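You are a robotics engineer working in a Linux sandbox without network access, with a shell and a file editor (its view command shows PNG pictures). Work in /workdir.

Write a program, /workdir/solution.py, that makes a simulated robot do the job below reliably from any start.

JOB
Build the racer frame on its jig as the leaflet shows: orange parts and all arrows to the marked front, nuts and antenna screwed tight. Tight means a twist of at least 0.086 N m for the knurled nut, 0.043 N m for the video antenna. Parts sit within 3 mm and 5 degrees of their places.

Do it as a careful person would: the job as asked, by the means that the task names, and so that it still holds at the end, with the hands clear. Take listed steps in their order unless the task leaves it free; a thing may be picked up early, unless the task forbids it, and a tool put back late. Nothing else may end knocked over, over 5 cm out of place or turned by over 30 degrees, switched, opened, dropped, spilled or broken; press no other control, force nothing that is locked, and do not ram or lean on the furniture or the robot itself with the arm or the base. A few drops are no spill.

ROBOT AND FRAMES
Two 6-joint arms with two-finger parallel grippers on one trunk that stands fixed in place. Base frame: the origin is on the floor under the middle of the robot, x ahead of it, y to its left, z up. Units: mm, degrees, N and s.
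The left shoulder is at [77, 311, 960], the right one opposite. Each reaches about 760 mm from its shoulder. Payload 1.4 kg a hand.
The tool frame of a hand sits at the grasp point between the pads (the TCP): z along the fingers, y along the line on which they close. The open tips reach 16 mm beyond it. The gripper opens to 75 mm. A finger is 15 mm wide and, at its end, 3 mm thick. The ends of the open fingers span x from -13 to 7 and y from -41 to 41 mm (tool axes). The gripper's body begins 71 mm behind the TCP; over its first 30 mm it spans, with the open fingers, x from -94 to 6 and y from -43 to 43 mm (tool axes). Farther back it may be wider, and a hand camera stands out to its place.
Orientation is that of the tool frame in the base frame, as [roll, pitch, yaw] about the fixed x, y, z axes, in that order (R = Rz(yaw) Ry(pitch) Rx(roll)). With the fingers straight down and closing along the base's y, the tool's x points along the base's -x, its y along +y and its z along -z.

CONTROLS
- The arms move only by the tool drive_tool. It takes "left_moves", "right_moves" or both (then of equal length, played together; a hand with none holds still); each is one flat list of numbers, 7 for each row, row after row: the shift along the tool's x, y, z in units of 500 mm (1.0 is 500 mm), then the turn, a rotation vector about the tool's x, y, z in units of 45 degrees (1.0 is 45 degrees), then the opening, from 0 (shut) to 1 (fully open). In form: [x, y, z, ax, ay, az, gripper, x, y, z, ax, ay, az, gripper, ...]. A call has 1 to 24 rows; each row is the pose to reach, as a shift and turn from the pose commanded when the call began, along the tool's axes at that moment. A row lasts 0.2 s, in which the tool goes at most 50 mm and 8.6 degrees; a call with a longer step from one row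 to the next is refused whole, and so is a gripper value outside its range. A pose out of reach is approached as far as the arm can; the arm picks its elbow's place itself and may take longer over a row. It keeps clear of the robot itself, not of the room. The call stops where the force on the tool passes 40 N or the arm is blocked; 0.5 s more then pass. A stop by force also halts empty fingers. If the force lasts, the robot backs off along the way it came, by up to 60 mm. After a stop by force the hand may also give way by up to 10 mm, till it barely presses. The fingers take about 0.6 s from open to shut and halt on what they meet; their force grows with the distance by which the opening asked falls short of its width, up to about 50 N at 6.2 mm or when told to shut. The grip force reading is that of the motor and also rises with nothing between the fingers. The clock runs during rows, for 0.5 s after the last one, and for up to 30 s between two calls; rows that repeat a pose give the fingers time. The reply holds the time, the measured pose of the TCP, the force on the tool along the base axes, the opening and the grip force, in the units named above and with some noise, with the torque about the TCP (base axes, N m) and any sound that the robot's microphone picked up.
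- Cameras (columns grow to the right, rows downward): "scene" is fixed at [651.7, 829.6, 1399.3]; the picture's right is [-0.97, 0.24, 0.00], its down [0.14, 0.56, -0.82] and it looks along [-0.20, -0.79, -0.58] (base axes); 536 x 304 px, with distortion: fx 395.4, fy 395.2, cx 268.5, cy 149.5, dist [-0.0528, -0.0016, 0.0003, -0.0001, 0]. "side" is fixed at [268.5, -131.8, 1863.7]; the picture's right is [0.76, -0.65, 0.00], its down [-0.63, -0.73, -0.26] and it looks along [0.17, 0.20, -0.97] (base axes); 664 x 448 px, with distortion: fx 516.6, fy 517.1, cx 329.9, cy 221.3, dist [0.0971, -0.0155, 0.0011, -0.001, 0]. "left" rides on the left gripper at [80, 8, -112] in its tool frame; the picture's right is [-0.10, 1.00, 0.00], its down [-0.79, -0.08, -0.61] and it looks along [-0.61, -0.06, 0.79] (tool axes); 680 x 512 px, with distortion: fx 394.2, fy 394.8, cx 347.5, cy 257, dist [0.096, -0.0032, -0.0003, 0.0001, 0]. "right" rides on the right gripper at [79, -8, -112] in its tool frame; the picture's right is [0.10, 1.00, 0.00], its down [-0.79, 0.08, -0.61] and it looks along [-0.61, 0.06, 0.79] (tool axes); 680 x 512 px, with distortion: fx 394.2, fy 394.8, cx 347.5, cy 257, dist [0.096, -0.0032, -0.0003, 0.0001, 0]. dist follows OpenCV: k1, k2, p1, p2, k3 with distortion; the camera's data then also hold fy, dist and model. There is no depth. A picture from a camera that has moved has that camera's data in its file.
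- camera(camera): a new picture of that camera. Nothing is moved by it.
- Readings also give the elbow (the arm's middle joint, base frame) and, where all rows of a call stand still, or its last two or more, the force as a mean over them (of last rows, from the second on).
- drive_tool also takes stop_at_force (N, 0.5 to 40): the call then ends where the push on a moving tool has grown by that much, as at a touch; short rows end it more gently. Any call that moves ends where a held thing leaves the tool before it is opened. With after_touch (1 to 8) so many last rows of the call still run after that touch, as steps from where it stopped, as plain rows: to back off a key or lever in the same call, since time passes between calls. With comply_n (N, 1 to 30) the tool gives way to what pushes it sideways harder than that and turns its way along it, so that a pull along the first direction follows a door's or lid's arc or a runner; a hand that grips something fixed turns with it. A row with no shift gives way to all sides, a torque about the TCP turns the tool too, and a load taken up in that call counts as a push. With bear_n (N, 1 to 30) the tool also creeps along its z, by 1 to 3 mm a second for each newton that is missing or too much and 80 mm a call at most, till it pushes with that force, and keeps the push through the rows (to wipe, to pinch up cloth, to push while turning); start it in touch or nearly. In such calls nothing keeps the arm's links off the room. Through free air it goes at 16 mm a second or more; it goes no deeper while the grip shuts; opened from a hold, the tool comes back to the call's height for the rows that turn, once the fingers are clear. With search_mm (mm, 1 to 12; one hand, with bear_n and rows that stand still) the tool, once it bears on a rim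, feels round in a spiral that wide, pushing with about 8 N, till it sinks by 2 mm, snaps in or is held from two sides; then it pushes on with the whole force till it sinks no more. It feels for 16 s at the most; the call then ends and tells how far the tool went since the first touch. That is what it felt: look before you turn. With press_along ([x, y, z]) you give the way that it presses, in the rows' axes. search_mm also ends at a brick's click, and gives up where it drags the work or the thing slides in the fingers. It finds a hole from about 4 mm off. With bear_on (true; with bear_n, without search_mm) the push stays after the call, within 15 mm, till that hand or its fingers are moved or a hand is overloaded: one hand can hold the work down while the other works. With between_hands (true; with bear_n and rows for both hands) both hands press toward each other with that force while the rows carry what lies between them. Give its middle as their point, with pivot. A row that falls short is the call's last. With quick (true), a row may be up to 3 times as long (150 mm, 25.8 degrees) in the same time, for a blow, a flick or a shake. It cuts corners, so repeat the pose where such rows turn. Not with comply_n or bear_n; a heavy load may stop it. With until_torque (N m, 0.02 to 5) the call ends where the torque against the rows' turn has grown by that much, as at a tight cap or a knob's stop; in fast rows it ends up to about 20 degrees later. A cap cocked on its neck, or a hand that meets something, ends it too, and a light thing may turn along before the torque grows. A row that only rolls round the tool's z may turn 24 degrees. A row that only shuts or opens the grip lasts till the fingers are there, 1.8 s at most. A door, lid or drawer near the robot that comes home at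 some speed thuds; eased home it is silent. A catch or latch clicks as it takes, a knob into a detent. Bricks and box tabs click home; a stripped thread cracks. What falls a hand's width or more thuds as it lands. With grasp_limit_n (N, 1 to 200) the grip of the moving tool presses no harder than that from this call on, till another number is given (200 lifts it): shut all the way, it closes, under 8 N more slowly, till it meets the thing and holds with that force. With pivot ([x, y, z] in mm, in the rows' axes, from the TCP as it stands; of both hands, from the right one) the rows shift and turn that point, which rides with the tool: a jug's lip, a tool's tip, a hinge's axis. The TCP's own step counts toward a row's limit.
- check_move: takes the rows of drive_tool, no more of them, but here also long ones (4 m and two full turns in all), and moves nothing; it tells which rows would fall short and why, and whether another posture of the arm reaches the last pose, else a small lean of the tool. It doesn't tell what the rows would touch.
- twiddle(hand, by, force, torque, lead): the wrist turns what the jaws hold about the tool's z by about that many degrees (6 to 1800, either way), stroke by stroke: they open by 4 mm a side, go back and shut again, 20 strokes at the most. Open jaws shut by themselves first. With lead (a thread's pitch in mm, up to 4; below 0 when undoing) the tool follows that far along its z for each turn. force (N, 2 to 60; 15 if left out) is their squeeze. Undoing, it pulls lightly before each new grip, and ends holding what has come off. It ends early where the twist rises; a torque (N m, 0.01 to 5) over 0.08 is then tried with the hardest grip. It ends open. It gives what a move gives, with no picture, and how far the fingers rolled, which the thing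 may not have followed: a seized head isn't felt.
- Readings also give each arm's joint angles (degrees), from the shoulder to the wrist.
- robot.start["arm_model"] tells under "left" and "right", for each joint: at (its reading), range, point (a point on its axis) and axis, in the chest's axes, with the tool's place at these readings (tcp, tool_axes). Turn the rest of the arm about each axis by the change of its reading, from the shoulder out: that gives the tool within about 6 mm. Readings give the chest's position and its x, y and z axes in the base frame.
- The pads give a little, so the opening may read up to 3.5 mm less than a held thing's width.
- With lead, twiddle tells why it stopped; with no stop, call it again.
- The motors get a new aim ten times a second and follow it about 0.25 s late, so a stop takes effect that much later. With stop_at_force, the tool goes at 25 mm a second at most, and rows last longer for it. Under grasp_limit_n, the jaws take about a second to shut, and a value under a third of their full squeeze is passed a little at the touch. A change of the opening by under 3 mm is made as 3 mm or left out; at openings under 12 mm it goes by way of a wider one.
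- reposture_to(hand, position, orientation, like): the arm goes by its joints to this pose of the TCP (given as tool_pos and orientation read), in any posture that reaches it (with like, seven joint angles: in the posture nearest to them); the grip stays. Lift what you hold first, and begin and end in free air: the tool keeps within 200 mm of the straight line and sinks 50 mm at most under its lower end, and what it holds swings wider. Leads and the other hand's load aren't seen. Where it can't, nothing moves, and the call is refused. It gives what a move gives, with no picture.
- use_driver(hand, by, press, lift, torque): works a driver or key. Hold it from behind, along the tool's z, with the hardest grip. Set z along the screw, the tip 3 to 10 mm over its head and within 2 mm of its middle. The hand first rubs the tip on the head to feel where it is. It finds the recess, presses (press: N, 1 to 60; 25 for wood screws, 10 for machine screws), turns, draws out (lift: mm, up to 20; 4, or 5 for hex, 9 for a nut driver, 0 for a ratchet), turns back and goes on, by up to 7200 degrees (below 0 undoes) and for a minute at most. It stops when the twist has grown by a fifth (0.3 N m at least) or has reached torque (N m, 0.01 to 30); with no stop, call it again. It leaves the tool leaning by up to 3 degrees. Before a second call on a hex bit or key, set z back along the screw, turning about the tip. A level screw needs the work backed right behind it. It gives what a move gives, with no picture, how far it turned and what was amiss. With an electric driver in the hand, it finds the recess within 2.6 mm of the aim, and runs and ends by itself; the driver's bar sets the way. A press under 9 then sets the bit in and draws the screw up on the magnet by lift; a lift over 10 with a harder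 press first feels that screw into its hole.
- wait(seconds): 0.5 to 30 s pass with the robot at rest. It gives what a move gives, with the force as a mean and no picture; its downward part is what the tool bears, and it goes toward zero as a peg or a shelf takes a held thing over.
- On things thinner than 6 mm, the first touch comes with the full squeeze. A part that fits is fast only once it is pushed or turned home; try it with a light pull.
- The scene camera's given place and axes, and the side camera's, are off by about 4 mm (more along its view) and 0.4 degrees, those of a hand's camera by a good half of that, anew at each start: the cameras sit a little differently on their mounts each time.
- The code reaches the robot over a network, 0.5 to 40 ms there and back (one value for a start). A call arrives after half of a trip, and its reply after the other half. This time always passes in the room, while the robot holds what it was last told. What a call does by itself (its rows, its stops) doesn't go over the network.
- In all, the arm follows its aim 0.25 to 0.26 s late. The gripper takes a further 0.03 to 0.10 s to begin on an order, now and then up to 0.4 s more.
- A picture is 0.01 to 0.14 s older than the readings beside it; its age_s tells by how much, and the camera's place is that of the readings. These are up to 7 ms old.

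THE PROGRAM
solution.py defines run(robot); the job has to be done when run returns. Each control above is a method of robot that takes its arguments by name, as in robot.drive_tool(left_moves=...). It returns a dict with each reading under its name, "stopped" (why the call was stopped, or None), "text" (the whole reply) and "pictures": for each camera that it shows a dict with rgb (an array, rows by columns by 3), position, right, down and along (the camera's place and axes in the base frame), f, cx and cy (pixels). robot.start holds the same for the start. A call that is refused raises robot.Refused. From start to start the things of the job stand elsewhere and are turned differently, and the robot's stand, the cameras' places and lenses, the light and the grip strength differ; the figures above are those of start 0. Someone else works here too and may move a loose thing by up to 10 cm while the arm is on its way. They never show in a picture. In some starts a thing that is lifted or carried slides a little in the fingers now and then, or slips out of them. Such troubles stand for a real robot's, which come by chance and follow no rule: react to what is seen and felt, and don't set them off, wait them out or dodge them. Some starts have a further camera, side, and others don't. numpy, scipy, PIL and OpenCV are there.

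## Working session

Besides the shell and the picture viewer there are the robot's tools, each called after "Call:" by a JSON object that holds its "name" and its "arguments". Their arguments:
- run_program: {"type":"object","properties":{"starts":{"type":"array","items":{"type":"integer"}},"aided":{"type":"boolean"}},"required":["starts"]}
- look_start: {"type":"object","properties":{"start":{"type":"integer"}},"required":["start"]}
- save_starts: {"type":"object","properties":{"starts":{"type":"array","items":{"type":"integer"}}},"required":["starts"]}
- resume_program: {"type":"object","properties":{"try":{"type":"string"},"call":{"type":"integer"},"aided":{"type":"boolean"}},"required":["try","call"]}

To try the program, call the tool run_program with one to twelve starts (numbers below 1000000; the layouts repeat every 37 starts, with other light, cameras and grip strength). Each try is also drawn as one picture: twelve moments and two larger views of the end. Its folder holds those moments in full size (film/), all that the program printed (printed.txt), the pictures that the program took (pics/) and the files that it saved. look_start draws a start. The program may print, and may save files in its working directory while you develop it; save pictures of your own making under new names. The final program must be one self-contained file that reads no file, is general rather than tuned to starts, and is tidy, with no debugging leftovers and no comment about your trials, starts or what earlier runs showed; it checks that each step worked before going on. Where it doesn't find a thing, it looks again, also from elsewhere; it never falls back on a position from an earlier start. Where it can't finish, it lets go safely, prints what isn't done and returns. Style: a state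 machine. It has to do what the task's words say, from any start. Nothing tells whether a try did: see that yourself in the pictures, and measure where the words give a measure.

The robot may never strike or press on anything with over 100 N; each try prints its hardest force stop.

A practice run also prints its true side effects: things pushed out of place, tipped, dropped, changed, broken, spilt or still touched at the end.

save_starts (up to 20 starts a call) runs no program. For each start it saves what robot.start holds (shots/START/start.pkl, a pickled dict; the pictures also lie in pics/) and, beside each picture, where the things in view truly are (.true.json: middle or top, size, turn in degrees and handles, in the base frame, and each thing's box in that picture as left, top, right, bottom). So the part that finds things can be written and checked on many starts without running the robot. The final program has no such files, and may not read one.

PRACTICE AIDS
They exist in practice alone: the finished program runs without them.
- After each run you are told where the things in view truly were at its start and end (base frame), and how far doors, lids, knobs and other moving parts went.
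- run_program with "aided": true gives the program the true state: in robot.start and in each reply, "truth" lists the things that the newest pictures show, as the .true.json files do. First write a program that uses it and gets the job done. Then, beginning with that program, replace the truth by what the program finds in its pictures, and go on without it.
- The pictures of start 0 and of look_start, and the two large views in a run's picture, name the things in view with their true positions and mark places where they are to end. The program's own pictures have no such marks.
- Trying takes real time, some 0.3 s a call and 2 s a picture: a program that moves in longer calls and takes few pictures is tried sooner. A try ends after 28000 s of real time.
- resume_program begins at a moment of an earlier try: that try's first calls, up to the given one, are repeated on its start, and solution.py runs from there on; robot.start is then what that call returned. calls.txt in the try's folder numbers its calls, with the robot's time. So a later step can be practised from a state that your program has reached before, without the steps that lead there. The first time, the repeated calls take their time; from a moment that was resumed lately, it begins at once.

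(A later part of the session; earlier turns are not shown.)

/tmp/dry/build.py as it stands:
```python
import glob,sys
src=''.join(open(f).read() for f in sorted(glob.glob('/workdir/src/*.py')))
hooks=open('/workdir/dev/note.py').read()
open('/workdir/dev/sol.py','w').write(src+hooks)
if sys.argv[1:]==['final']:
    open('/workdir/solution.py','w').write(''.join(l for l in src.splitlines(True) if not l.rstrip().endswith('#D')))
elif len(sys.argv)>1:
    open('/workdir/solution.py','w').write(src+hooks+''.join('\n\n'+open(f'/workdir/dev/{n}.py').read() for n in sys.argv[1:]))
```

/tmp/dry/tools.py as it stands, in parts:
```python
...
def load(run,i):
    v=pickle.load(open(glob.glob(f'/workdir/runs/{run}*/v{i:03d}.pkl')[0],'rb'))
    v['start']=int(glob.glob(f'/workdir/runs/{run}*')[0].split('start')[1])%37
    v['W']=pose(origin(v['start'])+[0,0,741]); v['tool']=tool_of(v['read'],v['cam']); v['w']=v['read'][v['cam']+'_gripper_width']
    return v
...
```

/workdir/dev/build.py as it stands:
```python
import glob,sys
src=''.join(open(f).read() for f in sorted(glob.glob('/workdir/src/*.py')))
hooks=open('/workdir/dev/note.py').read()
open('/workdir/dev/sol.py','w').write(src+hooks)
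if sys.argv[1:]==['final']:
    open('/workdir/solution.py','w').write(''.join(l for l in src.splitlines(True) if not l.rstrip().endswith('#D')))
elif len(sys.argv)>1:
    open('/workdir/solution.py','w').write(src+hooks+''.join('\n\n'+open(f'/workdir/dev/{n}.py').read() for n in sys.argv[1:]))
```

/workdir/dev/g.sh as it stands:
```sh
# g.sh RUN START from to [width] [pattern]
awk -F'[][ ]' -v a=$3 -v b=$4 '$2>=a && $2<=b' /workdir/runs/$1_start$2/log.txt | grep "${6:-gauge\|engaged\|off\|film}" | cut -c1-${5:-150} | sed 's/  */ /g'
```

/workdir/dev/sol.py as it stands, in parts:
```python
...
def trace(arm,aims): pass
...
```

```bash
cd /workdir && cat > dev/an_glide2.py <<'E'
import pickle,glob,numpy as np
np.set_printoptions(precision=2,suppress=True,linewidth=170)
L=pickle.load(open('runs/025_start0/glide.pkl','rb'))
for mode,d,h,r in L:
    if d==500 and h=='left' and mode in 'ABEF':
        print(mode,d,h);print(r)
E
python3 dev/an_glide2.py; cat dev/tr.py; cat dev/eng.py; cat dev/hook.py
```

```text
A 500 left
[[ 1.22  0.68  5.8  -0.18 -0.11  0.06  0.14  0.07 -0.64  0.46 -0.2  -0.01]
 [ 0.22  0.18  4.3  -0.09 -0.   -0.01  0.15  0.09 -0.6   0.44 -0.23 -0.04]
 [ 0.22  0.18  4.3  -0.09 -0.   -0.01  0.15  0.09 -0.6   0.44 -0.23 -0.04]
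 [ 0.12  0.18  4.3  -0.09 -0.   -0.01  0.15  0.06 -0.55  0.42 -0.23 -0.04]
 [-0.98  0.28 -2.5  -0.19 -0.01 -0.04  0.22 -0.24 -0.14  0.3  -0.38 -0.09]]
B 500 left
[[-0.88  0.08  8.8   0.1  -0.2  -0.03  0.09 -0.4   0.11  0.03 -0.07 -0.07]
 [ 0.26 -0.61  5.    0.1  -0.2  -0.03  0.   -0.46  0.13 -0.02  0.01 -0.02]
 [ 0.06 -0.61  1.7   0.09  0.   -0.03 -0.09 -0.33 -0.05  0.13  0.07  0.03]
 [-0.94  1.39 -3.6   0.09  0.1   0.17  0.06 -0.43  0.24  0.03  0.13  0.06]]
E 500 left
[[ 4.42 -1.33  6.7  -0.16 -0.61 -0.24 -0.09  0.07 -1.27  0.75 -0.11  0.08]
 [-0.78 -0.82 -0.2  -0.02  0.5  -0.17 -0.15  0.57 -1.06  0.79 -0.08  0.06]
 [-1.28 -0.02 -1.6  -0.11  0.5  -0.1  -0.09  0.79 -0.75  0.55 -0.21 -0.  ]
 [-0.68 -0.22  0.8   0.08  0.2  -0.13 -0.16  0.73 -0.6   0.47 -0.1  -0.07]
 [ 0.02 -0.62 -1.7   0.1  -0.1  -0.13 -0.21  0.06 -0.01 -0.07 -0.07 -0.02]]
F 500 left
[[ 0.52  0.48  6.3  -0.    0.   -0.07 -0.05  0.77 -0.86  0.49 -0.2  -0.08]
 [-0.6   0.79  5.4   0.1  -0.2   0.07 -0.    0.33 -0.34  0.21 -0.08 -0.06]
 [-0.7  -0.91  3.8   0.1  -0.2  -0.13 -0.14  0.01 -0.16  0.26 -0.05 -0.11]
 [ 0.6   1.29 -0.7   0.02 -0.4   0.03  0.05 -0.2  -0.18  0.22 -0.12 -0.16]]
A 500 left
[[ 2.12  1.48  5.6   0.02 -0.6  -0.07  0.07  0.   -0.44  0.08 -0.16 -0.28]
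 [ 0.62  0.78  3.6   0.1  -0.3  -0.03  0.08 -0.01 -0.2  -0.22 -0.08 -0.32]
 [-1.08 -0.02  3.6   0.09  0.1  -0.13  0.04 -0.1  -0.08 -0.02 -0.06 -0.41]
 [-0.88 -0.22  3.7  -0.    0.1   0.23  0.01 -0.19  0.02  0.03  0.02 -0.11]
 [ 0.02 -0.22 -0.7  -0.08 -0.2   0.19  0.02 -0.51  0.1  -0.   -0.05 -0.06]]
B 500 left
[[-0.18 -0.52  8.7  -0.09 -0.    0.19 -0.01 -0.25 -0.02  0.06 -0.05 -0.03]
 [ 2.03 -0.5   6.7  -0.08 -0.3   0.19 -0.06 -0.17 -0.61  0.27 -0.02  0.12]
 [-0.67  0.1   0.8  -0.    0.1   0.23 -0.07 -0.03 -0.63  0.4   0.07  0.24]
 [ 0.54  0.8  -3.4  -0.09 -0.   -0.01  0.07  0.06 -0.69  0.32 -0.11  0.04]]
E 500 left
[[ 0.12 -0.32  4.   -0.08 -0.4  -0.01  0.09 -0.3  -0.26  0.09 -0.19 -0.07]
 [ 0.12 -0.82  3.9  -0.08 -0.4  -0.11  0.03 -0.3  -0.25  0.07 -0.2  -0.11]
 [ 0.12  0.18  1.6  -0.    0.1   0.03  0.07  0.1  -0.51  0.2  -0.16 -0.09]
 [ 0.42 -0.72  2.7   0.    0.   -0.07 -0.02  0.15 -0.63  0.22 -0.16 -0.08]
 [-1.08 -0.52 -5.5   0.06  0.7  -0.03 -0.02  0.05 -0.27 -0.02 -0.09 -0.07]]
F 500 left
[[-1.68 -0.22  3.    0.25  0.71  0.14 -0.06  0.58 -0.53  0.41  0.16  0.06]
 [-0.43 -0.13  4.1   0.16  0.61  0.01 -0.07  0.7  -0.92  0.86  0.15 -0.01]
 [ 0.67  0.77  2.5   0.18  0.21  0.11 -0.01  0.7  -1.02  0.81  0.24 -0.  ]
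 [ 1.47 -0.03 -1.    0.2  -0.29 -0.09 -0.06  0.5  -1.04  0.6   0.28 -0.14]]
import json,sys,numpy as np
np.set_printoptions(precision=2,suppress=True,linewidth=200,floatmode='fixed',sign=' ')
a,b=int(sys.argv[2]),int(sys.argv[3]);prev=None
for l in open(f'/workdir/runs/{sys.argv[1]}/trace.txt'):
    c,h,aims,read,F,Tq,t,held=json.loads(l);aims=np.degrees(aims);read=np.degrees(read)
    if a<=c<=b and (len(sys.argv)<5 or h[0]==sys.argv[4]):
        print(c,h[0],f'{len(aims)-1:2d} daim',aims[-1]-aims[0],'dread',read-(prev if prev is not None else read),'err',read-aims[-1])
        prev=read
import sys,re,glob
for d in sorted(glob.glob(f'/workdir/runs/{sys.argv[1]}')):
    L=open(d+'/log.txt').read().split('\n');name='';g=[];out=[];film=0;ev=[]
    for l in L:
        m=re.match(r'\[(\d+) (\d+)\] +(.*)',l)
        if not m: continue
        c,t,s=int(m[1]),m[2],m[3]
        if s.startswith('film'): film=s[5:]
        if s.startswith('PLAN'): name=s[5:11]+' '+re.search('left|right',s)[0][0]+' '+(re.findall(r'> (y\S+)',s)or[''])[0]
        if s.startswith('gauge'):
            n=[float(x) for x in re.findall(r'-?\d+\.\d*',s)]
            if not g or g[-1][0]!=c: g.append((c,n,s.endswith('True'),film))
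        if s.startswith('not eng'):
            f=lambda x:f"({x[1][1]:.1f},{x[1][2]:.1f},{x[1][3]:.1f} w{x[1][4]:.1f}{'' if x[2] else ' UNSEEN'})"
            print(d[-2:],c,'f'+film,name,'lvl',g[-1][1][0],f(g[-2]),'->',f(g[-1]),'tilt',g[-1][1][8:10])
import pickle,os,time,json,traceback
class Spy:
    def __init__(s,robot): s.r=robot;s.start=robot.start;s.Refused=robot.Refused;s.truth=None;s.all={}
    def __getattr__(s,name):
        f=getattr(s.r,name)
        def call(**k):
            r=f(**k);NOTE['calls']+=1;NOTE['t']=r.get('t',NOTE['t'])
            if r.get('truth') and name=='camera': 
                s.truth=r['truth']
                for t in s.truth:
                    s.all={k:v for k,v in s.all.items() if not(v['name']==t['name'] and (t['name'][:3] not in('ora','blu','knu') or norm(np.array(v['centre'])-t['centre'])<12))};s.all[t['name'],tuple(t['centre'])]=t
            if name!='camera':
                extra=[l for l in r.get('text','').split('\n') if l and not l.startswith(('left_','right_','chest','t:','left joints allow','right joints allow','every row is','truth'))]
                if extra: note('  REPLY',name,' | '.join(extra)[:330])
            if name=='camera' and CFG.get('raw',1): RAW[k['camera']]=r['pictures'][k['camera']]
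            return r
        return call
RAW={}
CFG=json.load(open('/workdir/dev/cfg.json'))
class P(pickle.Pickler):
    def persistent_id(s,o):
        if isinstance(o,Spy) or type(o).__name__=='NoRobot': return ('robot',)
        if isinstance(o,type) and globals().get(o.__name__) is o: return ('cls',o.__name__)
        if isinstance(o,Kind) and o.name!='bottom plate': return ('kind',o.name)
        if isinstance(o,Station): return ('none',)
class U(pickle.Unpickler):
    def persistent_load(s,p):
        if p[0]=='robot': return s.robot
        if p[0]=='cls': return globals()[p[1]]
        if p[0]=='none': return None
        return [k for k in s.kinds.values() if k.name==p[1]][0]
def load_state(path,robot):
    u=U(open(path,'rb'));u.robot=robot;u.kinds=all_kinds();return u.load()
def checkpoint(builder,state):
    note('STATE',state.__name__,'wall',round(time.time()-T0),'cpu',round(time.process_time()))
    if state.__name__ in CFG.get('keep',('choose','screw')): P(open(f"ck{NOTE['calls']:04d}.pkl",'wb')).dump((builder,state.__name__,FILM['n']))
    if NOTE['calls']>CFG.get('max_calls',1e9) or len(STEPS)-len(builder.steps)>=CFG.get('max_steps',99) or os.path.exists('stop') or os.path.exists('/workdir/stop') or time.time()-T0>CFG.get('max_wall',1e9): raise KeyboardInterrupt
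_look=World.look
def look(self,*arms,wanted=None):
    if CFG.get('raw',1):
        import io;b=io.BytesIO();P(b).dump((self,arms,wanted))
    n=FILM['n'];RAW.clear();out=_look(self,*arms,wanted=wanted)
    if CFG.get('raw',1):
        import zlib
        pics={k:{**p,'rgb':cv2.imencode('.png',p['rgb'])[1]} for k,p in RAW.items()}
        pickle.dump((zlib.compress(b.getvalue(),1),pics,self.robot.truth),open(f'l{n:03d}.pkl','wb'))
    return out
World.look=look
Builder.defaults=dict(lookups=[],shun=[],effort=0)
def run(robot):
    global T0;T0=time.time()
    spy=Spy(robot);NOTE['file']=open('log.txt','w');FILM['dir']='.'
    try:
        if robot.start.get('t',0)>0:
            path=CFG['resume'];builder,name,FILM['n']=load_state(path,spy);NOTE['calls']=int(path[-8:-4]);state=getattr(builder,name);builder.__dict__.update({**Builder.defaults,**builder.__dict__})
        else: builder=Builder(spy);state=builder.survey
        if 'prepare' in globals(): state=prepare(builder,state) or state
        builder.run(state)
    except KeyboardInterrupt: print('halted')
    except Exception: note(traceback.format_exc());print(traceback.format_exc()[-600:])
    note('END');print('steps left',len(builder.steps))
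def trace(arm,aims):
    with open('trace.txt','a') as f: f.write(json.dumps([NOTE['calls'],arm.hand,[backward(a)[0].round(6).tolist() for a in [arm.aim]+list(aims)],backward(arm.read)[0].round(6).tolist(),arm.force.tolist(),arm.torque.tolist(),NOTE['t'],arm.held is not None])+'\n')
TK={'orange motor arm':((-44,0,20),0),'blue motor arm':((-44,0,20),0),'arm clamp':((0,0,1),90),'top plate':((0,0,2),90),'speed controller':((0,0,4),90),'flight controller':((0,0,4),90),'knurled nut':((0,0,5),0),'camera cage':((-19.7,0,15.3),90),'tail mount':((18.2,0,19.4),90),'video antenna':((0,0,27),90),'bottom plate':((0,0,40),90)}
def truth_report(world,truth,org):
    out=[]
    for th in world.lying():
        c,yaw=TK[th.kind.name];p=apply(th.T,c);ts=[t for t in truth or [] if t['name']==th.kind.name]
        if ts:
            t=min(ts,key=lambda t:norm(np.array(t['centre'])-org-p));d=p-(np.array(t['centre'])-org)
            out.append(f"{th.kind.name[:6]} {d[0]:.1f},{d[1]:.1f},{d[2]:.1f}"+(f",{wrap((heading(th.T)-t['yaw']-yaw)*360/th.kind.twin)*th.kind.twin/360:.0f}d" if th.kind.twin else '')+(f" tilt{t['tilt']}/{lean(th.T):.0f}" if t['tilt'] or lean(th.T)>2 else ''))
    return '; '.join(out)
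_choose=Builder.choose
def choose(self):
    st=int(os.getcwd().split('start')[1])%37
    org=np.array(json.load(open('/workdir/dev/origins.json'))[st])
    if self.world.robot.truth: note('TRUTH',truth_report(self.world,list(self.world.robot.all.values()),org),'| missing',[t.kind.name for t in self.world.missing()])
    if CFG.get('survey_only'): raise KeyboardInterrupt
    return _choose(self)
Builder.choose=choose
```

```bash
cd /workdir && for s in 0 16 34 31; do echo "== $s"; grep STATE runs/024_start$s/log.txt | tail -1; grep -c ' look ' runs/024_start$s/log.txt; grep -c 'not engaged' runs/024_start$s/log.txt; done; python3 dev/eng.py '024*' | cut -c1-150; grep STATE runs/024_start16/log.txt | awk '{print $1,$2,$4,$6,$8}' | head -70 | paste - - - 
```

```text
== 0
[949 1038] STATE give_up wall 2495 cpu 285
379
18
== 16
[680 917] STATE give_up wall 2153 cpu 239
281
7
== 34
[645 817] STATE give_up wall 1879 cpu 204
285
8
== 31
[1126 1292] STATE give_up wall 4463 cpu 401
460
24
t0 43 f15 blue m l y-15t54 lvl 42.5 (-0.2,0.5,1.1 w0.6) -> (0.6,-1.0,-0.0 w1.1) tilt [-0.28, 0.03]
t0 175 f60 blue m l y0t41 lvl 42.5 (-0.6,-0.0,2.7 w0.6) -> (1.8,-1.2,-0.0 w2.1) tilt [0.01, 0.02]
t0 264 f90 orange l y-15t30 lvl 42.5 (-0.3,-0.3,2.1 w0.4) -> (0.5,-1.5,0.2 w1.6) tilt [0.06, 0.03]
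t0 334 f120 orange l y-44t25 lvl 42.5 (0.0,0.5,4.4 w0.6) -> (1.6,-0.5,-0.3 w1.6) tilt [-0.04, -0.02]
t0 400 f146 arm cl r y0t42 lvl 37.5 (-0.1,-0.5,2.1 w0.5) -> (1.3,0.4,2.0 w1.5) tilt [-0.02, 0.05]
t0 427 f156 arm cl r y0t42 lvl 37.5 (0.3,-0.9,2.5 w1.0) -> (1.4,-0.0,1.9 w1.5) tilt [0.05, 0.01]
t0 438 f160 arm cl r y0t42 lvl 37.5 (-0.1,0.6,3.8 w0.7) -> (0.8,1.3,1.2 w1.7) tilt [-0.04, -0.0]
t0 448 f164 arm cl r y0t42 lvl 37.5 (-0.0,0.5,3.6 w0.6) -> (1.1,1.1,1.8 w1.6) tilt [-0.07, 0.04]
t0 571 f214 flight r y0t42 lvl 14.5 (0.5,0.7,-0.6 w0.9) -> (0.5,0.5,-0.5 w0.8) tilt [0.07, 0.13]
t0 616 f234 tail m r y31t41 lvl 35.5 (-0.1,0.1,1.7 w0.2) -> (0.2,1.4,0.7 w1.4) tilt [0.04, -0.05]
t0 686 f264 camera r y0t36 lvl 35.5 (-0.1,-0.1,-0.7 w0.2) -> (-0.2,-0.1,-1.1 w0.3) tilt [-0.13, 0.02]
t0 696 f268 camera r y0t36 lvl 35.5 (0.2,0.2,4.5 w0.3) -> (2.7,2.2,4.3 w3.5) tilt [0.07, 0.0]
t0 711 f276 camera r y0t36 lvl 35.5 (0.8,0.1,0.7 w0.9) -> (0.6,0.4,0.1 w0.7) tilt [-0.14, -0.04]
t0 723 f282 camera r y0t36 lvl 35.5 (-0.4,0.6,3.4 w0.7) -> (0.8,1.6,0.6 w1.8) tilt [0.06, -0.07]
t0 731 f286 camera r y0t36 lvl 35.5 (0.3,0.4,3.8 w0.6) -> (1.0,1.5,1.6 w1.9) tilt [0.01, -0.06]
t0 851 f332 knurle l y15t41 lvl 9.5 (1.0,-0.1,-1.0 w1.1) -> (0.9,-0.2,-1.1 w0.9) tilt [-0.04, 0.11]
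t0 868 f340 knurle l y15t41 lvl 9.5 (0.8,-0.1,-1.0 w0.8) -> (0.8,-0.0,-1.1 w0.8) tilt [0.02, -0.07]
t0 885 f348 knurle l y15t41 lvl 9.5 (-0.1,-0.2,-0.5 w0.2) -> (0.8,-0.8,-0.8 w1.1) tilt [-0.0, 0.04]
11 159 f50 blue m l y-15t42 lvl 42.5 (0.1,-0.1,3.7 w0.1) -> (1.8,-1.0,3.3 w2.0) tilt [-0.14, 0.01]
11 221 f76 orange l y-15t29 lvl 42.5 (0.2,0.6,0.0 w0.7) -> (1.6,0.2,-0.1 w1.6) tilt [-0.05, 0.02]
11 229 f80 orange l y-15t29 lvl 42.5 (0.1,0.3,4.6 w0.3) -> (1.8,-0.9,1.0 w2.0) tilt [0.03, -0.02]
16 219 f89 orange l y-45t14 lvl 42.5 (-0.4,-0.2,3.4 w0.5) -> (0.6,-1.2,0.0 w1.4) tilt [0.08, 0.16]
16 228 f93 orange l y-45t14 lvl 42.5 (-0.4,-0.2,3.0 w0.4) -> (1.2,-1.6,-0.1 w2.0) tilt [-0.03, 0.09]
16 246 f99 orange l y-45t14 lvl 42.5 (-0.5,0.5,2.0 w0.7) -> (1.3,-1.0,1.2 w1.7) tilt [0.03, 0.02]
16 254 f103 orange l y-45t14 lvl 42.5 (0.1,0.1,3.2 w0.2) -> (1.8,-1.4,0.6 w2.3) tilt [-0.04, -0.01]
16 261 f107 orange l y-45t14 lvl 42.5 (0.3,0.0,2.0 w0.3) -> (1.6,-1.2,1.0 w1.9) tilt [-0.03, 0.03]
16 504 f212 camera l y-1t7 lvl 35.5 (-0.4,0.3,2.7 w0.6) -> (1.2,-1.9,2.6 w2.3) tilt [-0.07, -0.11]
16 598 f254 knurle l y-45t18 lvl 9.5 (0.4,0.2,3.3 w0.4) -> (1.7,-1.0,0.5 w1.9) tilt [-0.07, -0.02]
t3 104 f39 blue m l y31t43 lvl 42.5 (-7.5,3.3,1.7 w8.2) -> (-8.1,3.8,-2.8 w8.9) tilt [-0.04, 0.08]
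t3 136 f49 blue m l y31t43 lvl 42.5 (-7.7,3.3,3.5 w8.4) -> (-6.0,2.4,0.6 w6.4) tilt [-0.09, 0.05]
t3 168 f59 blue m l y31t43 lvl 42.5 (-8.7,4.1,1.6 w9.6) -> (-5.3,3.2,0.6 w6.2) tilt [-0.05, 0.04]
t3 200 f69 blue m l y31t43 lvl 42.5 (-7.2,3.0,4.0 w7.8) -> (-8.2,4.0,-4.7 w9.1) tilt [0.11, -0.03]
t3 232 f79 blue m l y31t43 lvl 42.5 (-6.9,2.8,1.8 w7.5) -> (-4.9,1.9,2.1 w5.3) tilt [-0.13, 0.04]
t3 264 f89 blue m l y31t43 lvl 42.5 (-6.3,3.2,2.4 w7.1) -> (-4.3,2.4,0.6 w4.9) tilt [0.11, 0.02]
t3 397 f139 orange l y1t30 lvl 42.5 (0.4,0.2,2.8 w0.5) -> (1.2,-0.7,-0.2 w1.4) tilt [0.04, 0.02]
t3 411 f145 orange l y1t30 lvl 42.5 (0.6,0.3,3.5 w0.6) -> (1.1,-0.6,1.1 w1.2) tilt [-0.04, 0.0]
t3 420 f149 orange l y1t30 lvl 42.5 (-0.1,0.5,3.4 w0.5) -> (1.2,-2.6,2.0 w2.9) tilt [0.02, 0.05]
t3 429 f153 orange l y1t30 lvl 42.5 (-0.3,0.1,3.1 w0.4) -> (1.2,-1.5,1.4 w1.9) tilt [0.14, 0.06]
t3 444 f161 orange l y1t30 lvl 42.5 (0.9,-0.5,0.6 w1.1) -> (2.2,-1.5,0.2 w2.7) tilt [0.25, 0.06]
t3 620 f229 speed  r y-0t29 lvl 22.5 (-0.3,0.2,3.5 w0.4) -> (0.8,0.9,0.2 w1.2) tilt [-0.03, -0.04]
t3 696 f257 flight r y90t37 lvl 14.5 (-0.5,0.4,4.0 w0.6) -> (0.7,0.9,0.9 w1.1) tilt [0.07, 0.07]
t3 707 f261 flight r y90t37 lvl 14.5 (-0.3,0.0,3.1 w0.4) -> (1.4,1.1,2.4 w1.9) tilt [-0.0, 0.05]
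t3 725 f267 flight r y90t37 lvl 14.5 (-0.0,-0.3,3.5 w0.3) -> (2.3,0.8,1.7 w2.5) tilt [-0.03, 0.0]
t3 736 f271 flight r y90t37 lvl 14.5 (0.2,0.1,3.1 w0.4) -> (1.0,1.7,1.4 w2.0) tilt [0.01, -0.0]
t3 761 f281 flight r y90t37 lvl 14.5 (-0.1,-0.6,2.3 w0.6) -> (1.7,0.2,1.6 w1.7) tilt [-0.08, -0.02]
t3 786 f289 flight r y90t37 lvl 14.5 (-0.4,0.0,1.7 w0.4) -> (1.5,1.0,2.4 w1.8) tilt [0.02, 0.0]
t3 814 f301 flight r y90t37 lvl 14.5 (-0.3,-0.3,2.7 w0.5) -> (1.8,0.8,2.6 w2.0) tilt [-0.06, -0.02]
t3 823 f305 flight r y90t37 lvl 14.5 (0.2,-0.6,3.3 w0.6) -> (1.1,-0.3,-0.4 w1.1) tilt [-0.0, 0.03]
t3 939 f349 camera r y148t-13 lvl 35.5 (-0.4,0.3,3.6 w0.6) -> (0.4,1.0,0.2 w1.1) tilt [0.27, 0.1]
t3 1048 f392 top pl r y0t30 lvl 11.5 (-0.2,0.1,2.9 w0.2) -> (1.6,1.5,2.5 w2.3) tilt [0.09, 0.0]
31 70 f29 blue m l y-15t42 lvl 42.5 (-0.1,-0.9,-11.2 w0.9) -> (0.7,-1.2,-13.8 w1.4) tilt [-0.92, -0.2]
31 79 f33 blue m l y-15t42 lvl 42.5 (-0.2,-0.7,-11.1 w0.7) -> (0.7,-1.3,-10.8 w1.5) tilt [-0.91, -0.18]
31 150 f63 blue m l y45t42 lvl 42.5 (0.6,0.9,0.8 w1.1) -> (1.3,1.3,0.5 w1.8) tilt [-0.33, 0.2]
31 167 f71 blue m l y45t42 lvl 42.5 (0.1,-0.0,0.4 w0.1) -> (1.6,0.0,0.1 w1.6) tilt [0.0, 0.02]
31 239 f99 orange l y0t24 lvl 42.5 (-0.6,0.0,3.4 w0.6) -> (2.1,-1.6,0.3 w2.7) tilt [0.01, 0.04]
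31 253 f105 orange l y0t24 lvl 42.5 (-0.5,-0.5,4.2 w0.7) -> (1.4,-0.2,2.1 w1.4) tilt [0.06, 0.02]
31 275 f115 orange l y0t24 lvl 42.5 (0.6,0.2,3.9 w0.7) -> (1.1,-0.4,0.3 w1.2) tilt [0.09, -0.04]
31 340 f143 orange l y-45t19 lvl 42.5 (0.1,-0.4,3.9 w0.4) -> (1.9,-1.3,1.1 w2.2) tilt [-0.08, -0.11]
31 351 f147 orange l y-45t19 lvl 42.5 (-0.5,-0.1,3.9 w0.5) -> (2.1,-1.2,3.1 w2.4) tilt [0.0, -0.01]
31 503 f219 flight r y0t42 lvl 14.5 (0.7,0.6,0.1 w1.0) -> (0.8,0.6,0.1 w1.1) tilt [0.06, 0.07]
31 513 f223 flight r y0t42 lvl 14.5 (0.0,0.0,3.5 w0.1) -> (1.2,1.7,0.8 w2.2) tilt [0.03, 0.04]
31 522 f227 flight r y0t42 lvl 14.5 (-0.7,0.1,4.0 w0.7) -> (0.7,1.7,2.5 w1.8) tilt [-0.0, -0.09]
31 536 f235 flight r y0t42 lvl 14.5 (0.6,0.8,0.3 w1.1) -> (0.8,0.7,0.4 w1.1) tilt [0.15, -0.05]
31 549 f241 flight r y0t42 lvl 14.5 (0.5,0.5,1.1 w0.8) -> (1.1,0.9,0.3 w1.4) tilt [0.02, -0.01]
31 620 f269 tail m r y28t43 lvl 35.5 (0.2,0.2,4.1 w0.3) -> (1.0,0.9,2.9 w1.4) tilt [-0.18, -0.14]
31 637 f277 tail m r y28t43 lvl 35.5 (0.8,-0.2,0.3 w0.9) -> (1.0,-0.2,-0.5 w1.1) tilt [-0.15, 0.16]
31 761 f329 knurle l y15t30 lvl 9.5 (0.2,0.4,3.9 w0.5) -> (1.6,-0.2,0.4 w1.6) tilt [0.02, 0.03]
31 859 f367 knurle l y-30t43 lvl 9.5 (3.1,-1.3,-0.9 w3.4 UNSEEN) -> (-2.4,-0.7,9.7 w2.5 UNSEEN) tilt [-11.38, 5.98]
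31 943 f397 knurle l y64t53 lvl 9.5 (-6.6,0.3,6.4 w6.6 UNSEEN) -> (-6.5,-0.8,5.2 w6.6 UNSEEN) tilt [-0.03, 1.3]
31 975 f407 knurle l y64t53 lvl 9.5 (-2.9,-4.5,6.1 w5.3 UNSEEN) -> (-3.9,-5.1,7.4 w6.4 UNSEEN) tilt [-3.6, 4.67]
31 999 f417 knurle l y64t53 lvl 9.5 (-4.0,-5.3,11.7 w6.6 UNSEEN) -> (-3.6,-4.6,10.4 w5.8 UNSEEN) tilt [-7.09, 5.27]
31 1026 f427 knurle l y64t53 lvl 9.5 (-4.5,-5.1,10.6 w6.8 UNSEEN) -> (-5.0,-5.2,10.5 w7.2 UNSEEN) tilt [-6.57, 5.16]
31 1053 f437 knurle l y64t53 lvl 9.5 (-2.8,-5.3,12.8 w6.0 UNSEEN) -> (-2.5,-0.3,13.1 w2.5 UNSEEN) tilt [-4.53, 7.44]
31 1085 f447 knurle l y64t53 lvl 9.5 (-4.7,-1.9,15.2 w5.0 UNSEEN) -> (-1.3,-0.1,13.3 w1.3 UNSEEN) tilt [-3.08, 6.13]
34 196 f85 orange l y-90t12 lvl 42.5 (-0.4,-0.2,2.9 w0.5) -> (0.7,-1.3,-0.2 w1.5) tilt [0.03, 0.07]
34 206 f89 orange l y-90t12 lvl 42.5 (-0.6,0.1,2.9 w0.6) -> (2.0,-2.3,4.0 w3.0) tilt [-0.07, 0.0]
34 228 f97 orange l y-90t12 lvl 42.5 (-0.2,-0.4,3.7 w0.4) -> (0.9,-1.5,-0.2 w1.8) tilt [0.09, 0.06]
34 237 f101 orange l y-90t12 lvl 42.5 (-0.7,0.1,2.3 w0.7) -> (0.7,-1.0,2.1 w1.2) tilt [0.06, -0.07]
34 335 f145 speed  r y0t17 lvl 22.5 (0.3,-0.2,2.8 w0.4) -> (1.2,0.5,0.1 w1.4) tilt [0.03, -0.02]
34 346 f151 speed  r y0t17 lvl 22.5 (0.0,0.6,0.6 w0.6) -> (0.9,1.3,-0.2 w1.7) tilt [0.01, -0.01]
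34 355 f155 speed  r y0t17 lvl 22.5 (0.0,-0.1,2.7 w0.1) -> (1.6,0.8,0.4 w1.9) tilt [-0.01, 0.03]
34 450 f197 tail m r y-0t12 lvl 35.5 (-0.5,0.6,3.0 w0.8) -> (0.9,2.2,0.8 w2.4) tilt [0.03, 0.04]
[0 0] survey 3 2	[14 32] choose 69 11	[14 32] fetch 69 11
[25 49] choose 108 12	[25 49] mount 108 13	[55 83] check 224 21
[57 83] advance 229 23	[57 83] choose 229 23	[57 83] fetch 229 23
[68 98] choose 264 25	[68 98] mount 264 25	[118 149] check 431 37
[120 149] advance 436 38	[120 149] choose 436 38	[120 149] fetch 437 38
[132 167] choose 474 41	[132 167] mount 474 41	[183 224] check 679 57
[185 224] advance 685 59	[185 224] choose 685 59	[185 224] fetch 685 59
[198 247] choose 733 61	[198 247] mount 733 61	[285 333] check 989 91
[287 333] advance 995 93	[287 333] choose 995 93	[287 333] fetch 1002 97
[300 358] choose 1037 99	[300 358] mount 1037 99	[329 391] check 1118 111
[331 391] advance 1123 113	[331 391] choose 1123 113	[331 391] fetch 1124 114
[345 415] choose 1150 120	[345 415] mount 1150 120	[368 440] check 1196 126
[370 440] advance 1200 128	[370 440] choose 1200 128	[370 440] fetch 1203 129
[380 457] choose 1227 131	[380 457] mount 1227 131	[402 483] check 1294 143
[404 483] advance 1298 146	[404 483] choose 1298 146	[404 483] search 1298 146
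[407 490] choose 1304 146	[407 490] search 1304 146	[409 492] choose 1307 147
[409 492] search 1307 147	[411 495] choose 1311 147	[411 495] search 1311 147
[413 498] choose 1314 148	[413 498] search 1314 148	[415 502] choose 1318 149
[415 502] fetch 1319 149	[425 515] choose 1333 150	[425 515] mount 1333 151
[457 545] check 1431 159	[459 545] advance 1434 160	[459 545] choose 1434 160
[459 545] fetch 1434 160	[475 571] choose 1482 162	[475 571] mount 1482 162
[536 636] check 1709 177	[538 636] advance 1713 179	[538 636] choose 1713 179
[538 636] fetch 1714 180	[547 650] choose 1734 181	[547 650] mount 1734 181
[569 682] check 1818 188		
```

```bash
cd /workdir && cat src/20_models.py | sed -n 60,197p
```

```text
    rings = [level(oblong(x0, x1, *sorted((side * inside, side * outside))), z) for z, x0, x1, inside, outside in (
        (-62, -62.0, 7.56, 3.06, 25.94), (-45, -48.33, 5.84, 2.87, 21.44), (-28, -44.19, 6.03, 1.75, 13.99),
        (-8, -28.43, 5.02, 1.04, 7.17), (4, -16.22, 5.7, 0.09, 4.84), (13, -8.17, 5.69, 0.16, 3.15), (16, -5.35, 5.22, 0.21, 2.9))]
    s.loft(rings, convex=False)
    s.edges = s.edges[(np.abs(s.edges[:, 5]) > 0.3) & (s.edges[:, 2] > -48) | (s.edges[:, 2] > 14)]
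    for pair in zip(rings, rings[1:]):
        s.lump(np.vstack(pair))
    s.slab(oblong(-94, 8, *sorted((-side * 45, side * 28))), -86, -62)
    return s


def waisted_plate():
    s = Shape(1.5)
    outline = softened(quartered([(41.06, 19.41), (33.46, 37.08), (20.8, 34.66), (10.1, 20.53)]))
    s.prism(outline, 0, 2, convex=False)
    s.fill(outline, 2, GREY, 7)
    s.slab(oblong(-38, 38, -21, 21), 0, 2)
    for x in (1, -1):
        s.slab(outline[outline[:, 0] * x > 18][::2], 0, 2)
    for corner in CORNERS:
        s.line(circle(2.44, 12, corner * OUTER), 2)
    return s


def clamp_shape():
    s = waisted_plate()
    for corner in CORNERS:
        s.line(circle(1.89, 12, corner * INNER), 2)
    return s


def top_shape():
    s = waisted_plate()
    s.prism(rounded(quartered([(33.79, 10.5, 2), (15.13, 14.56, 0)])), 2, 3.71)
    return s


def circuit_board(half, colour, grommet):
    s = Shape(1.2)
    s.prism(oblong(-half, half, -half, half, 2.56), 3.85, 3.89, colour)
    for corner in CORNERS:
        s.lathe([(2.46, 0), (3.37, 7.23)], grommet, corner * INNER, 12)
        s.line(circle(1.76, 12, corner * INNER), 7.55)
    return s


def speed_shape():
    s = circuit_board(19.93, GREEN, PURPLE)
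    long, wide, top = 14.97, 11.05, 7.41
    s.prism(oblong(-long, long, -wide, wide, 1), 4.59, top, GREEN)
    mark = arrow(-13.25, -5.6, 0.04, 6.66, 2.44)
    s.line(mark, top)
    s.fill(mark, top, WHITE, 2)
    return s


def flight_shape():
    s = circuit_board(18.97, RED, WHITE)
    s.prism(oblong(-4.71, 4.45, 11.53, 18.9), 4.01, 7.36, WHITE)
    s.prism(oblong(-6.66, 6.38, -18.23, -13.15), 4.22, 7.17, WHITE)
    s.prism(oblong(13.59, 18.15, -6.44, 6.61), 7.1, 7.14, WHITE)
    s.prism(oblong(0.33, 11.34, -5.43, 5.58), 4.12, 5.57, GREY)
    mark = arrow(-17.41, -8.79, -2.1, 7.09, 2.66)
    s.line(mark, 4.27)
    s.fill(mark, 4.6, WHITE, 2)
    return s


def nut_shape():
    s = Shape(1)
    r, rim, bevel, top = 7.58, 6.82, 0.93, 10.07
    s.lathe([(rim, 0), (r, bevel), (r, top - bevel), (rim, top)], PURPLE)
    s.line(circle(1.96, 12), top)
    return s


def motor_shape(colour):
    """A motor arm along +x, with the motor's axis at the origin."""
    s = Shape(1.5)
    outline = softened(mirrored([(16.4, 4.88), (6.94, 12.24), (-11.81, 11.4), (-22.11, 6.02), (-35.35, 6.18), (-92.41, 6.26), (-97.59, 5.46), (-99.29, 2.17)]))
    s.prism(outline, 0, 5, convex=False)
    s.slab(oblong(-101, -10, -6, 6), 0, 5)
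    s.slab(circle(13, 12), 0, 5)
    bell, lid, shaft = 13.01, 21.62, 1.82
    s.lathe([(bell, 7.92), (bell, lid - 1), (12.58, lid)])
    s.paint(level(circle(bell, 40), 15), colour, level(circle(1, 40), 0))
    s.lathe([(shaft, lid + 2), (shaft, 40.01)], n=12)
    s.prism(oblong(-55.61, -24.61, -1, 1) * [1, 3.77], 5, 7.78, colour)
    s.fill(oblong(-100, -60, -6, 6), 5, GREY, 5)
    for x, r in ((OUTER, 1.75), (INNER, 1.31)):
        s.line(circle(r, 12, ((x - 80) * math.sqrt(2), 0)), 5)
    return s


def sleeved_mount(colour, way):
    """Two sleeves on the y axis, with wings that run along x (way: 1 or -1) to a body."""
    s = Shape(1.5)
    r, low, top, wing_low, wing_top, half = 5.34, 7.13, 30.67, 8.63, 28.34, 1.72
    for side in (1, -1):
        sleeve, root = np.array([0, side * OUTER]), np.array([way * 17.41, side * 11.65])
        s.lathe([(r, low), (r, top - 0.86), (r - 0.7, top)], colour, sleeve, 20)
        s.line(circle(2.96, 12, sleeve), top)
        along = root - sleeve
        T = pose((*sleeve, 0)) @ turn(z=math.degrees(math.atan2(along[1], along[0])))
        s.prism(oblong(r - 1, norm(along), -half, half), wing_low, wing_top, colour, T=T)
    return s


def cage_shape():
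    s = sleeved_mount(ORANGE, -1)
    cheek = rounded([(-15.49, 0, 1), (-15.65, 30.05, 2), (-36.56, 29.94, 3), (-42.09, 15.56, 3), (-40.53, 0, 1)], 2)
    inside, outside = 10.24, 13.89
    for z0, z1 in ((inside, outside), (-outside, -inside)):
        s.prism(cheek, z0, z1, ORANGE, T=turn(x=90))
    camera = shift(-26.87, 0, 15.29) @ turn(y=-66.83)
    s.prism(oblong(-9.06, 8.37, -1, 1) * [1, 9.5], -6.57, 7.17, GREY, T=camera)
    s.lathe([(7.34, 11.67), (7.47, 16.32)], GREY, n=16, T=camera)
    s.lathe([(5.8, 6.5), (6.0, 11.09)], n=16, T=camera)
    s.slab(oblong(-43, -16, -10, 10), 0, 2)
    return s


def tail_shape():
    s = sleeved_mount(BLUE, 1)
    half, top, stud = 13.79, 30.29, (32.93, 0)
    s.prism(oblong(15.99, 41.62, -half, half, 2.64), 0, top, BLUE)
    s.prism(circle(4.62, 6, stud), top, 31.63, GOLD)
    s.lathe([(3.21, 32.58), (3.14, 36.15), (2.11, 38.52)], GOLD, stud, 12)
    return s


def antenna_shape():
    s = Shape(1.2)
    foot, neck, stem, cap = 10.07, 33.94, 2.38, 8.28
    s.prism(circle(6.92, 6), 0, foot, GOLD)
    s.lathe([(stem, foot), (stem, neck)], GREY, n=12)
    s.lathe([(2.68, neck), (cap, 39.55), (cap, 51.06), (6.78, 54.03)], RED)
    return s
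```

```bash
cd /workdir && sh dev/g.sh 024 16 205 290 190 'off|gauge|not eng|STATE|PLAN' | head -110
```

```text
(no output)
```

```bash
cd /workdir && python3 dev/tr.py 024_start16 208 262 l | cut -c1-170
```

```text
208 l  2 daim [-0.02  0.04 -0.18  0.07 -0.04  0.04] dread [ 0.00  0.00  0.00  0.00  0.00  0.00] err [-0.01  0.01  0.07  0.01  0.40 -0.05]
209 l  2 daim [ 0.00 -0.12  0.20 -0.10 -0.02  0.07] dread [ 0.00  0.01  0.01 -0.02  0.00  0.00] err [-0.02  0.14 -0.12  0.09  0.42 -0.13]
212 l  2 daim [ 0.06  0.12 -0.29  0.53 -0.15 -0.06] dread [ 0.17 -0.02 -0.03  0.52 -0.54  0.01] err [ 0.09  0.01  0.14  0.08  0.02 -0.06]
213 l  2 daim [-0.06  0.08 -0.13 -0.03  0.23 -0.01] dread [ 0.01  0.02 -0.03  0.01 -0.00 -0.01] err [ 0.16 -0.05  0.24  0.12 -0.21 -0.06]
214 l  2 daim [-0.06  0.07 -0.11 -0.03  0.23 -0.01] dread [-0.20 -0.03 -0.02 -0.14  0.61  0.11] err [ 0.03 -0.15  0.33  0.02  0.17  0.06]
217 l  1 daim [ 0.04  0.80  0.18 -0.78  0.01  0.01] dread [ 0.03  0.53 -0.02 -0.60 -0.12 -0.03] err [ 0.02 -0.42  0.13  0.20  0.04  0.02]
220 l  2 daim [-0.11 -0.89 -0.98  1.95  0.24 -0.01] dread [-0.07 -0.26 -0.39  1.36 -0.02 -0.05] err [ 0.06  0.21  0.72 -0.39 -0.23 -0.02]
221 l  2 daim [-0.00  0.32  0.33 -0.65  0.00  0.00] dread [-0.01  0.06 -0.43 -0.04  0.05  0.02] err [ 0.06 -0.04 -0.04  0.21 -0.17 -0.00]
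222 l  2 daim [ 0.03 -0.05  0.22 -0.11  0.11 -0.02] dread [ 0.03 -0.01  0.31 -0.31  0.02  0.07] err [ 0.06 -0.00  0.05  0.01 -0.27  0.09]
223 l  2 daim [ 0.01 -0.02  0.03  0.06  0.10 -0.06] dread [-0.14  0.03 -0.03  0.16  0.41 -0.06] err [-0.09  0.05 -0.02  0.11  0.04  0.09]
226 l  1 daim [ 0.02  0.61  0.48 -1.08 -0.02 -0.12] dread [ 0.09  0.43  0.11 -0.82 -0.11 -0.27] err [-0.03 -0.13 -0.38  0.38 -0.05 -0.06]
229 l  2 daim [ 0.06 -0.88 -1.02  2.02 -0.05  0.07] dread [ 0.02 -0.23 -0.32  1.35 -0.01 -0.05] err [-0.06  0.53  0.32 -0.29 -0.00 -0.18]
230 l  2 daim [-0.00  0.32  0.33 -0.65  0.00  0.00] dread [-0.04  0.08  0.02 -0.41  0.05 -0.05] err [-0.11  0.29  0.01 -0.05  0.05 -0.23]
231 l  2 daim [ 0.06 -0.17 -0.01  0.10 -0.10  0.19] dread [ 0.09  0.00 -0.10  0.47  0.05  0.39] err [-0.07  0.46 -0.07  0.32  0.19 -0.03]
232 l  2 daim [-0.00 -0.14  0.00 -0.17 -0.13 -0.04] dread [-0.05 -0.29  0.43 -0.72 -0.28 -0.03] err [-0.12  0.32  0.36 -0.23  0.04 -0.02]
233 l  2 daim [ 0.04  0.01 -0.22  0.24  0.04 -0.04] dread [ 0.04  0.02 -0.06  0.14  0.03  0.06] err [-0.13  0.32  0.52 -0.33  0.03  0.07]
234 l  2 daim [ 0.02  0.01 -0.19  0.16  0.02 -0.07] dread [ 0.13 -0.06 -0.04  0.01 -0.04 -0.13] err [-0.02  0.26  0.67 -0.48 -0.04  0.01]
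237 l  2 daim [ 0.14  0.14 -0.30  0.29  0.03  0.11] dread [-0.00  0.02 -0.06  0.04  0.00  0.00] err [-0.15  0.14  0.91 -0.72 -0.07 -0.09]
238 l  2 daim [ 0.07  0.11 -0.18  0.16  0.04  0.05] dread [ 0.04  0.11 -1.21  1.09  0.04  0.15] err [-0.18  0.14 -0.12  0.20 -0.07  0.01]
239 l  2 daim [ 0.04 -0.01  0.63 -0.52  0.01 -0.04] dread [ 0.09 -0.03  0.65 -0.62  0.00  0.01] err [-0.13  0.13 -0.10  0.10 -0.08  0.05]
240 l  2 daim [-0.02  0.01  0.18 -0.09  0.02 -0.03] dread [ 0.00  0.00  0.00  0.00  0.00  0.00] err [-0.11  0.12 -0.28  0.19 -0.10  0.08]
241 l  2 daim [-0.02  0.01  0.18 -0.09  0.02 -0.03] dread [ 0.02  0.04  0.57 -0.41  0.02 -0.02] err [-0.07  0.14  0.12 -0.13 -0.09  0.09]
244 l  1 daim [-0.04  0.55  0.34 -0.93  0.06 -0.01] dread [-0.03  0.19  0.06 -0.76  0.05  0.04] err [-0.06 -0.22 -0.16  0.04 -0.10  0.14]
247 l  2 daim [-0.01 -0.80 -1.08  1.96  0.01  0.01] dread [-0.14 -0.11 -0.35  1.67  0.03 -0.10] err [-0.19  0.47  0.57 -0.26 -0.09  0.03]
248 l  2 daim [-0.00  0.32  0.34 -0.65  0.00  0.00] dread [ 0.11  0.05 -0.19 -0.26 -0.05 -0.00] err [-0.07  0.21  0.05  0.13 -0.14  0.03]
249 l  2 daim [-0.00 -0.00  0.01 -0.17  0.03  0.03] dread [ 0.06 -0.14  0.14 -0.29 -0.05 -0.05] err [-0.01  0.07  0.17  0.01 -0.22 -0.05]
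252 l  1 daim [-0.02  0.56  0.61 -1.15 -0.02 -0.01] dread [-0.05  0.33  0.27 -1.12  0.05  0.06] err [-0.03 -0.17 -0.16  0.05 -0.15  0.02]
255 l  2 daim [ 0.00 -0.87 -0.96  1.84 -0.02  0.05] dread [ 0.03 -0.06 -0.57  1.73  0.05  0.04] err [-0.00  0.65  0.24 -0.06 -0.09  0.01]
256 l  2 daim [-0.00  0.32  0.34 -0.65  0.00  0.00] dread [-0.04  0.12 -0.08 -0.43 -0.06 -0.05] err [-0.04  0.45 -0.18  0.16 -0.15 -0.04]
259 l  1 daim [-0.05  0.39  0.62 -1.09  0.02 -0.04] dread [-0.06 -0.04  0.42 -0.89  0.03 -0.02] err [-0.06  0.02 -0.38  0.36 -0.14 -0.02]
262 l  2 daim [-0.03 -0.87 -1.04  2.03 -0.02  0.02] dread [ 0.10 -0.25 -0.64  1.60 -0.02 -0.02] err [ 0.08  0.64  0.02 -0.07 -0.13 -0.06]
```

```bash
cd /workdir && cat > dev/fr.py <<'E'
import json,glob,numpy as np,sys
sys.path.insert(0,'/workdir/dev')
from sol import *
np.set_printoptions(precision=2,suppress=True,linewidth=200)
D=[]
for f in glob.glob('/workdir/runs/024_*/trace.txt'):
    for hand in ('left','right'):
        rows=[json.loads(l) for l in open(f)];rows=[r for r in rows if r[1]==hand];seq=[]
        prev=None
        for c,h,aims,read,F,Tq,t,held in rows:
            aims=np.degrees(aims);read=np.degrees(read)
            if prev is not None: seq.append((aims,prev,read,held))
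            prev=read
        D.append(seq)
# err vs commanded push (aim_end - read_before) for small moves
for j in range(6):
    X=[]
    for seq in D:
        small=[s for s in seq if np.abs(s[0][-1]-s[1]).max()<3.5]
        if len(small)<30: continue
        b=np.median([s[2][j]-s[0][-1][j] for s in small])
        X+=[(s[0][-1][j]+b-s[1][j],s[2][j]-s[1][j],len(s[0])-1,b) for s in small]
    X=np.array(X);print('joint',j+1,'bias',np.unique(X[:,3]).round(2))
    for lo,hi in zip([-3,-1.5,-1,-.7,-.5,-.35,-.2,-.1,.1,.2,.35,.5,.7,1,1.5],[-1.5,-1,-.7,-.5,-.35,-.2,-.1,.1,.2,.35,.5,.7,1,1.5,3]):
        m=(X[:,0]>lo)&(X[:,0]<=hi)
        if m.sum()>8: print(f'   push {X[m,0].mean():5.2f} n {m.sum():4d} moved {X[m,1].mean():5.2f} short {(X[m,0]-X[m,1]).mean():5.2f} sd {(X[m,0]-X[m,1]).std():.2f}')
E
python3 dev/build.py >/dev/null; python3 dev/fr.py
```

```text
joint 1 bias [-0.11 -0.11 -0.09 -0.05 -0.02 -0.01  0.02  0.03  0.03  0.04  0.08]
   push -0.58 n   11 moved -0.38 short -0.20 sd 0.15
   push -0.39 n   21 moved -0.21 short -0.18 sd 0.10
   push -0.26 n  101 moved -0.11 short -0.15 sd 0.08
   push -0.14 n  260 moved -0.06 short -0.08 sd 0.07
   push -0.00 n 1049 moved  0.00 short -0.00 sd 0.07
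   push  0.14 n  302 moved  0.05 short  0.09 sd 0.06
   push  0.25 n   97 moved  0.10 short  0.15 sd 0.10
   push  0.41 n   28 moved  0.17 short  0.24 sd 0.14
   push  0.59 n   12 moved  0.11 short  0.48 sd 0.20
joint 2 bias [-0.23 -0.17 -0.16 -0.12 -0.1  -0.07 -0.07 -0.05 -0.04  0.14  0.71]
   push -2.06 n   15 moved -1.51 short -0.55 sd 0.45
   push -1.19 n   33 moved -0.73 short -0.46 sd 0.40
   push -0.82 n   80 moved -0.28 short -0.54 sd 0.41
   push -0.60 n  123 moved -0.11 short -0.49 sd 0.18
   push -0.42 n  138 moved -0.05 short -0.37 sd 0.18
   push -0.27 n  154 moved -0.02 short -0.25 sd 0.18
   push -0.15 n  121 moved -0.01 short -0.15 sd 0.14
   push  0.00 n  311 moved  0.03 short -0.03 sd 0.16
   push  0.15 n  123 moved  0.07 short  0.08 sd 0.20
   push  0.27 n  169 moved  0.14 short  0.13 sd 0.29
   push  0.42 n  147 moved  0.19 short  0.24 sd 0.22
   push  0.59 n  138 moved  0.32 short  0.27 sd 0.29
   push  0.84 n  134 moved  0.53 short  0.30 sd 0.33
   push  1.20 n  123 moved  0.82 short  0.38 sd 0.42
   push  2.05 n   92 moved  1.58 short  0.47 sd 0.77
joint 3 bias [-1.05 -0.25 -0.02  0.    0.01  0.06  0.07  0.07  0.11  0.2   0.24]
   push -2.01 n   63 moved -1.07 short -0.94 sd 1.38
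   push -1.21 n   99 moved -0.70 short -0.51 sd 0.79
   push -0.83 n  113 moved -0.46 short -0.36 sd 0.70
   push -0.59 n  116 moved -0.31 short -0.28 sd 0.42
   push -0.42 n   95 moved -0.25 short -0.18 sd 0.42
   push -0.27 n  104 moved -0.09 short -0.18 sd 0.38
   push -0.15 n   97 moved -0.09 short -0.06 sd 0.56
   push  0.01 n  212 moved  0.04 short -0.03 sd 0.38
   push  0.15 n  125 moved  0.12 short  0.02 sd 0.35
   push  0.28 n  158 moved  0.20 short  0.08 sd 0.39
   push  0.42 n  146 moved  0.33 short  0.09 sd 0.38
   push  0.61 n  151 moved  0.44 short  0.17 sd 0.45
   push  0.84 n  186 moved  0.64 short  0.20 sd 0.41
   push  1.19 n  150 moved  0.79 short  0.40 sd 0.65
   push  1.93 n   79 moved  1.52 short  0.41 sd 0.80
joint 4 bias [-0.02  0.01  0.05  0.06  0.07  0.11  0.17  0.17  0.23  0.4   0.96]
   push -2.03 n  228 moved -1.70 short -0.32 sd 0.55
   push -1.23 n  218 moved -1.00 short -0.23 sd 0.49
   push -0.84 n  158 moved -0.67 short -0.17 sd 0.38
   push -0.60 n  131 moved -0.43 short -0.17 sd 0.38
   push -0.42 n  121 moved -0.35 short -0.07 sd 0.38
   push -0.27 n  125 moved -0.19 short -0.08 sd 0.31
   push -0.15 n   86 moved -0.15 short -0.00 sd 0.32
   push -0.00 n  206 moved -0.00 short -0.00 sd 0.30
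   push  0.15 n   77 moved  0.02 short  0.13 sd 0.30
   push  0.27 n  123 moved  0.12 short  0.15 sd 0.29
   push  0.42 n   98 moved  0.22 short  0.20 sd 0.34
   push  0.60 n   94 moved  0.37 short  0.23 sd 0.43
   push  0.83 n   79 moved  0.53 short  0.30 sd 0.56
   push  1.21 n   72 moved  0.82 short  0.39 sd 0.72
   push  1.96 n   71 moved  1.21 short  0.75 sd 0.94
joint 5 bias [-0.17 -0.12 -0.12 -0.06 -0.03 -0.03  0.    0.01  0.05  0.07  0.09]
   push -2.06 n   17 moved -0.34 short -1.72 sd 0.74
   push -0.82 n   25 moved -0.33 short -0.49 sd 0.27
   push -0.58 n   28 moved -0.22 short -0.36 sd 0.28
   push -0.41 n   97 moved -0.21 short -0.20 sd 0.17
   push -0.27 n  229 moved -0.08 short -0.19 sd 0.14
   push -0.14 n  253 moved -0.04 short -0.11 sd 0.09
   push -0.00 n  600 moved  0.00 short -0.00 sd 0.08
   push  0.15 n  255 moved  0.03 short  0.12 sd 0.08
   push  0.26 n  244 moved  0.09 short  0.18 sd 0.13
   push  0.41 n  101 moved  0.21 short  0.20 sd 0.19
   push  0.58 n   34 moved  0.25 short  0.32 sd 0.21
   push  0.83 n   10 moved  0.43 short  0.40 sd 0.17
joint 6 bias [-0.07 -0.02 -0.01 -0.01 -0.01 -0.   -0.    0.02  0.07  0.16  0.27]
   push -0.59 n   24 moved -0.38 short -0.20 sd 0.21
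   push -0.41 n   75 moved -0.22 short -0.19 sd 0.20
   push -0.26 n  208 moved -0.11 short -0.15 sd 0.13
   push -0.15 n  283 moved -0.05 short -0.10 sd 0.10
   push -0.00 n  711 moved -0.00 short -0.00 sd 0.09
   push  0.15 n  246 moved  0.04 short  0.11 sd 0.09
   push  0.27 n  216 moved  0.10 short  0.17 sd 0.13
   push  0.40 n   90 moved  0.23 short  0.18 sd 0.19
   push  0.55 n   22 moved  0.34 short  0.21 sd 0.17
```

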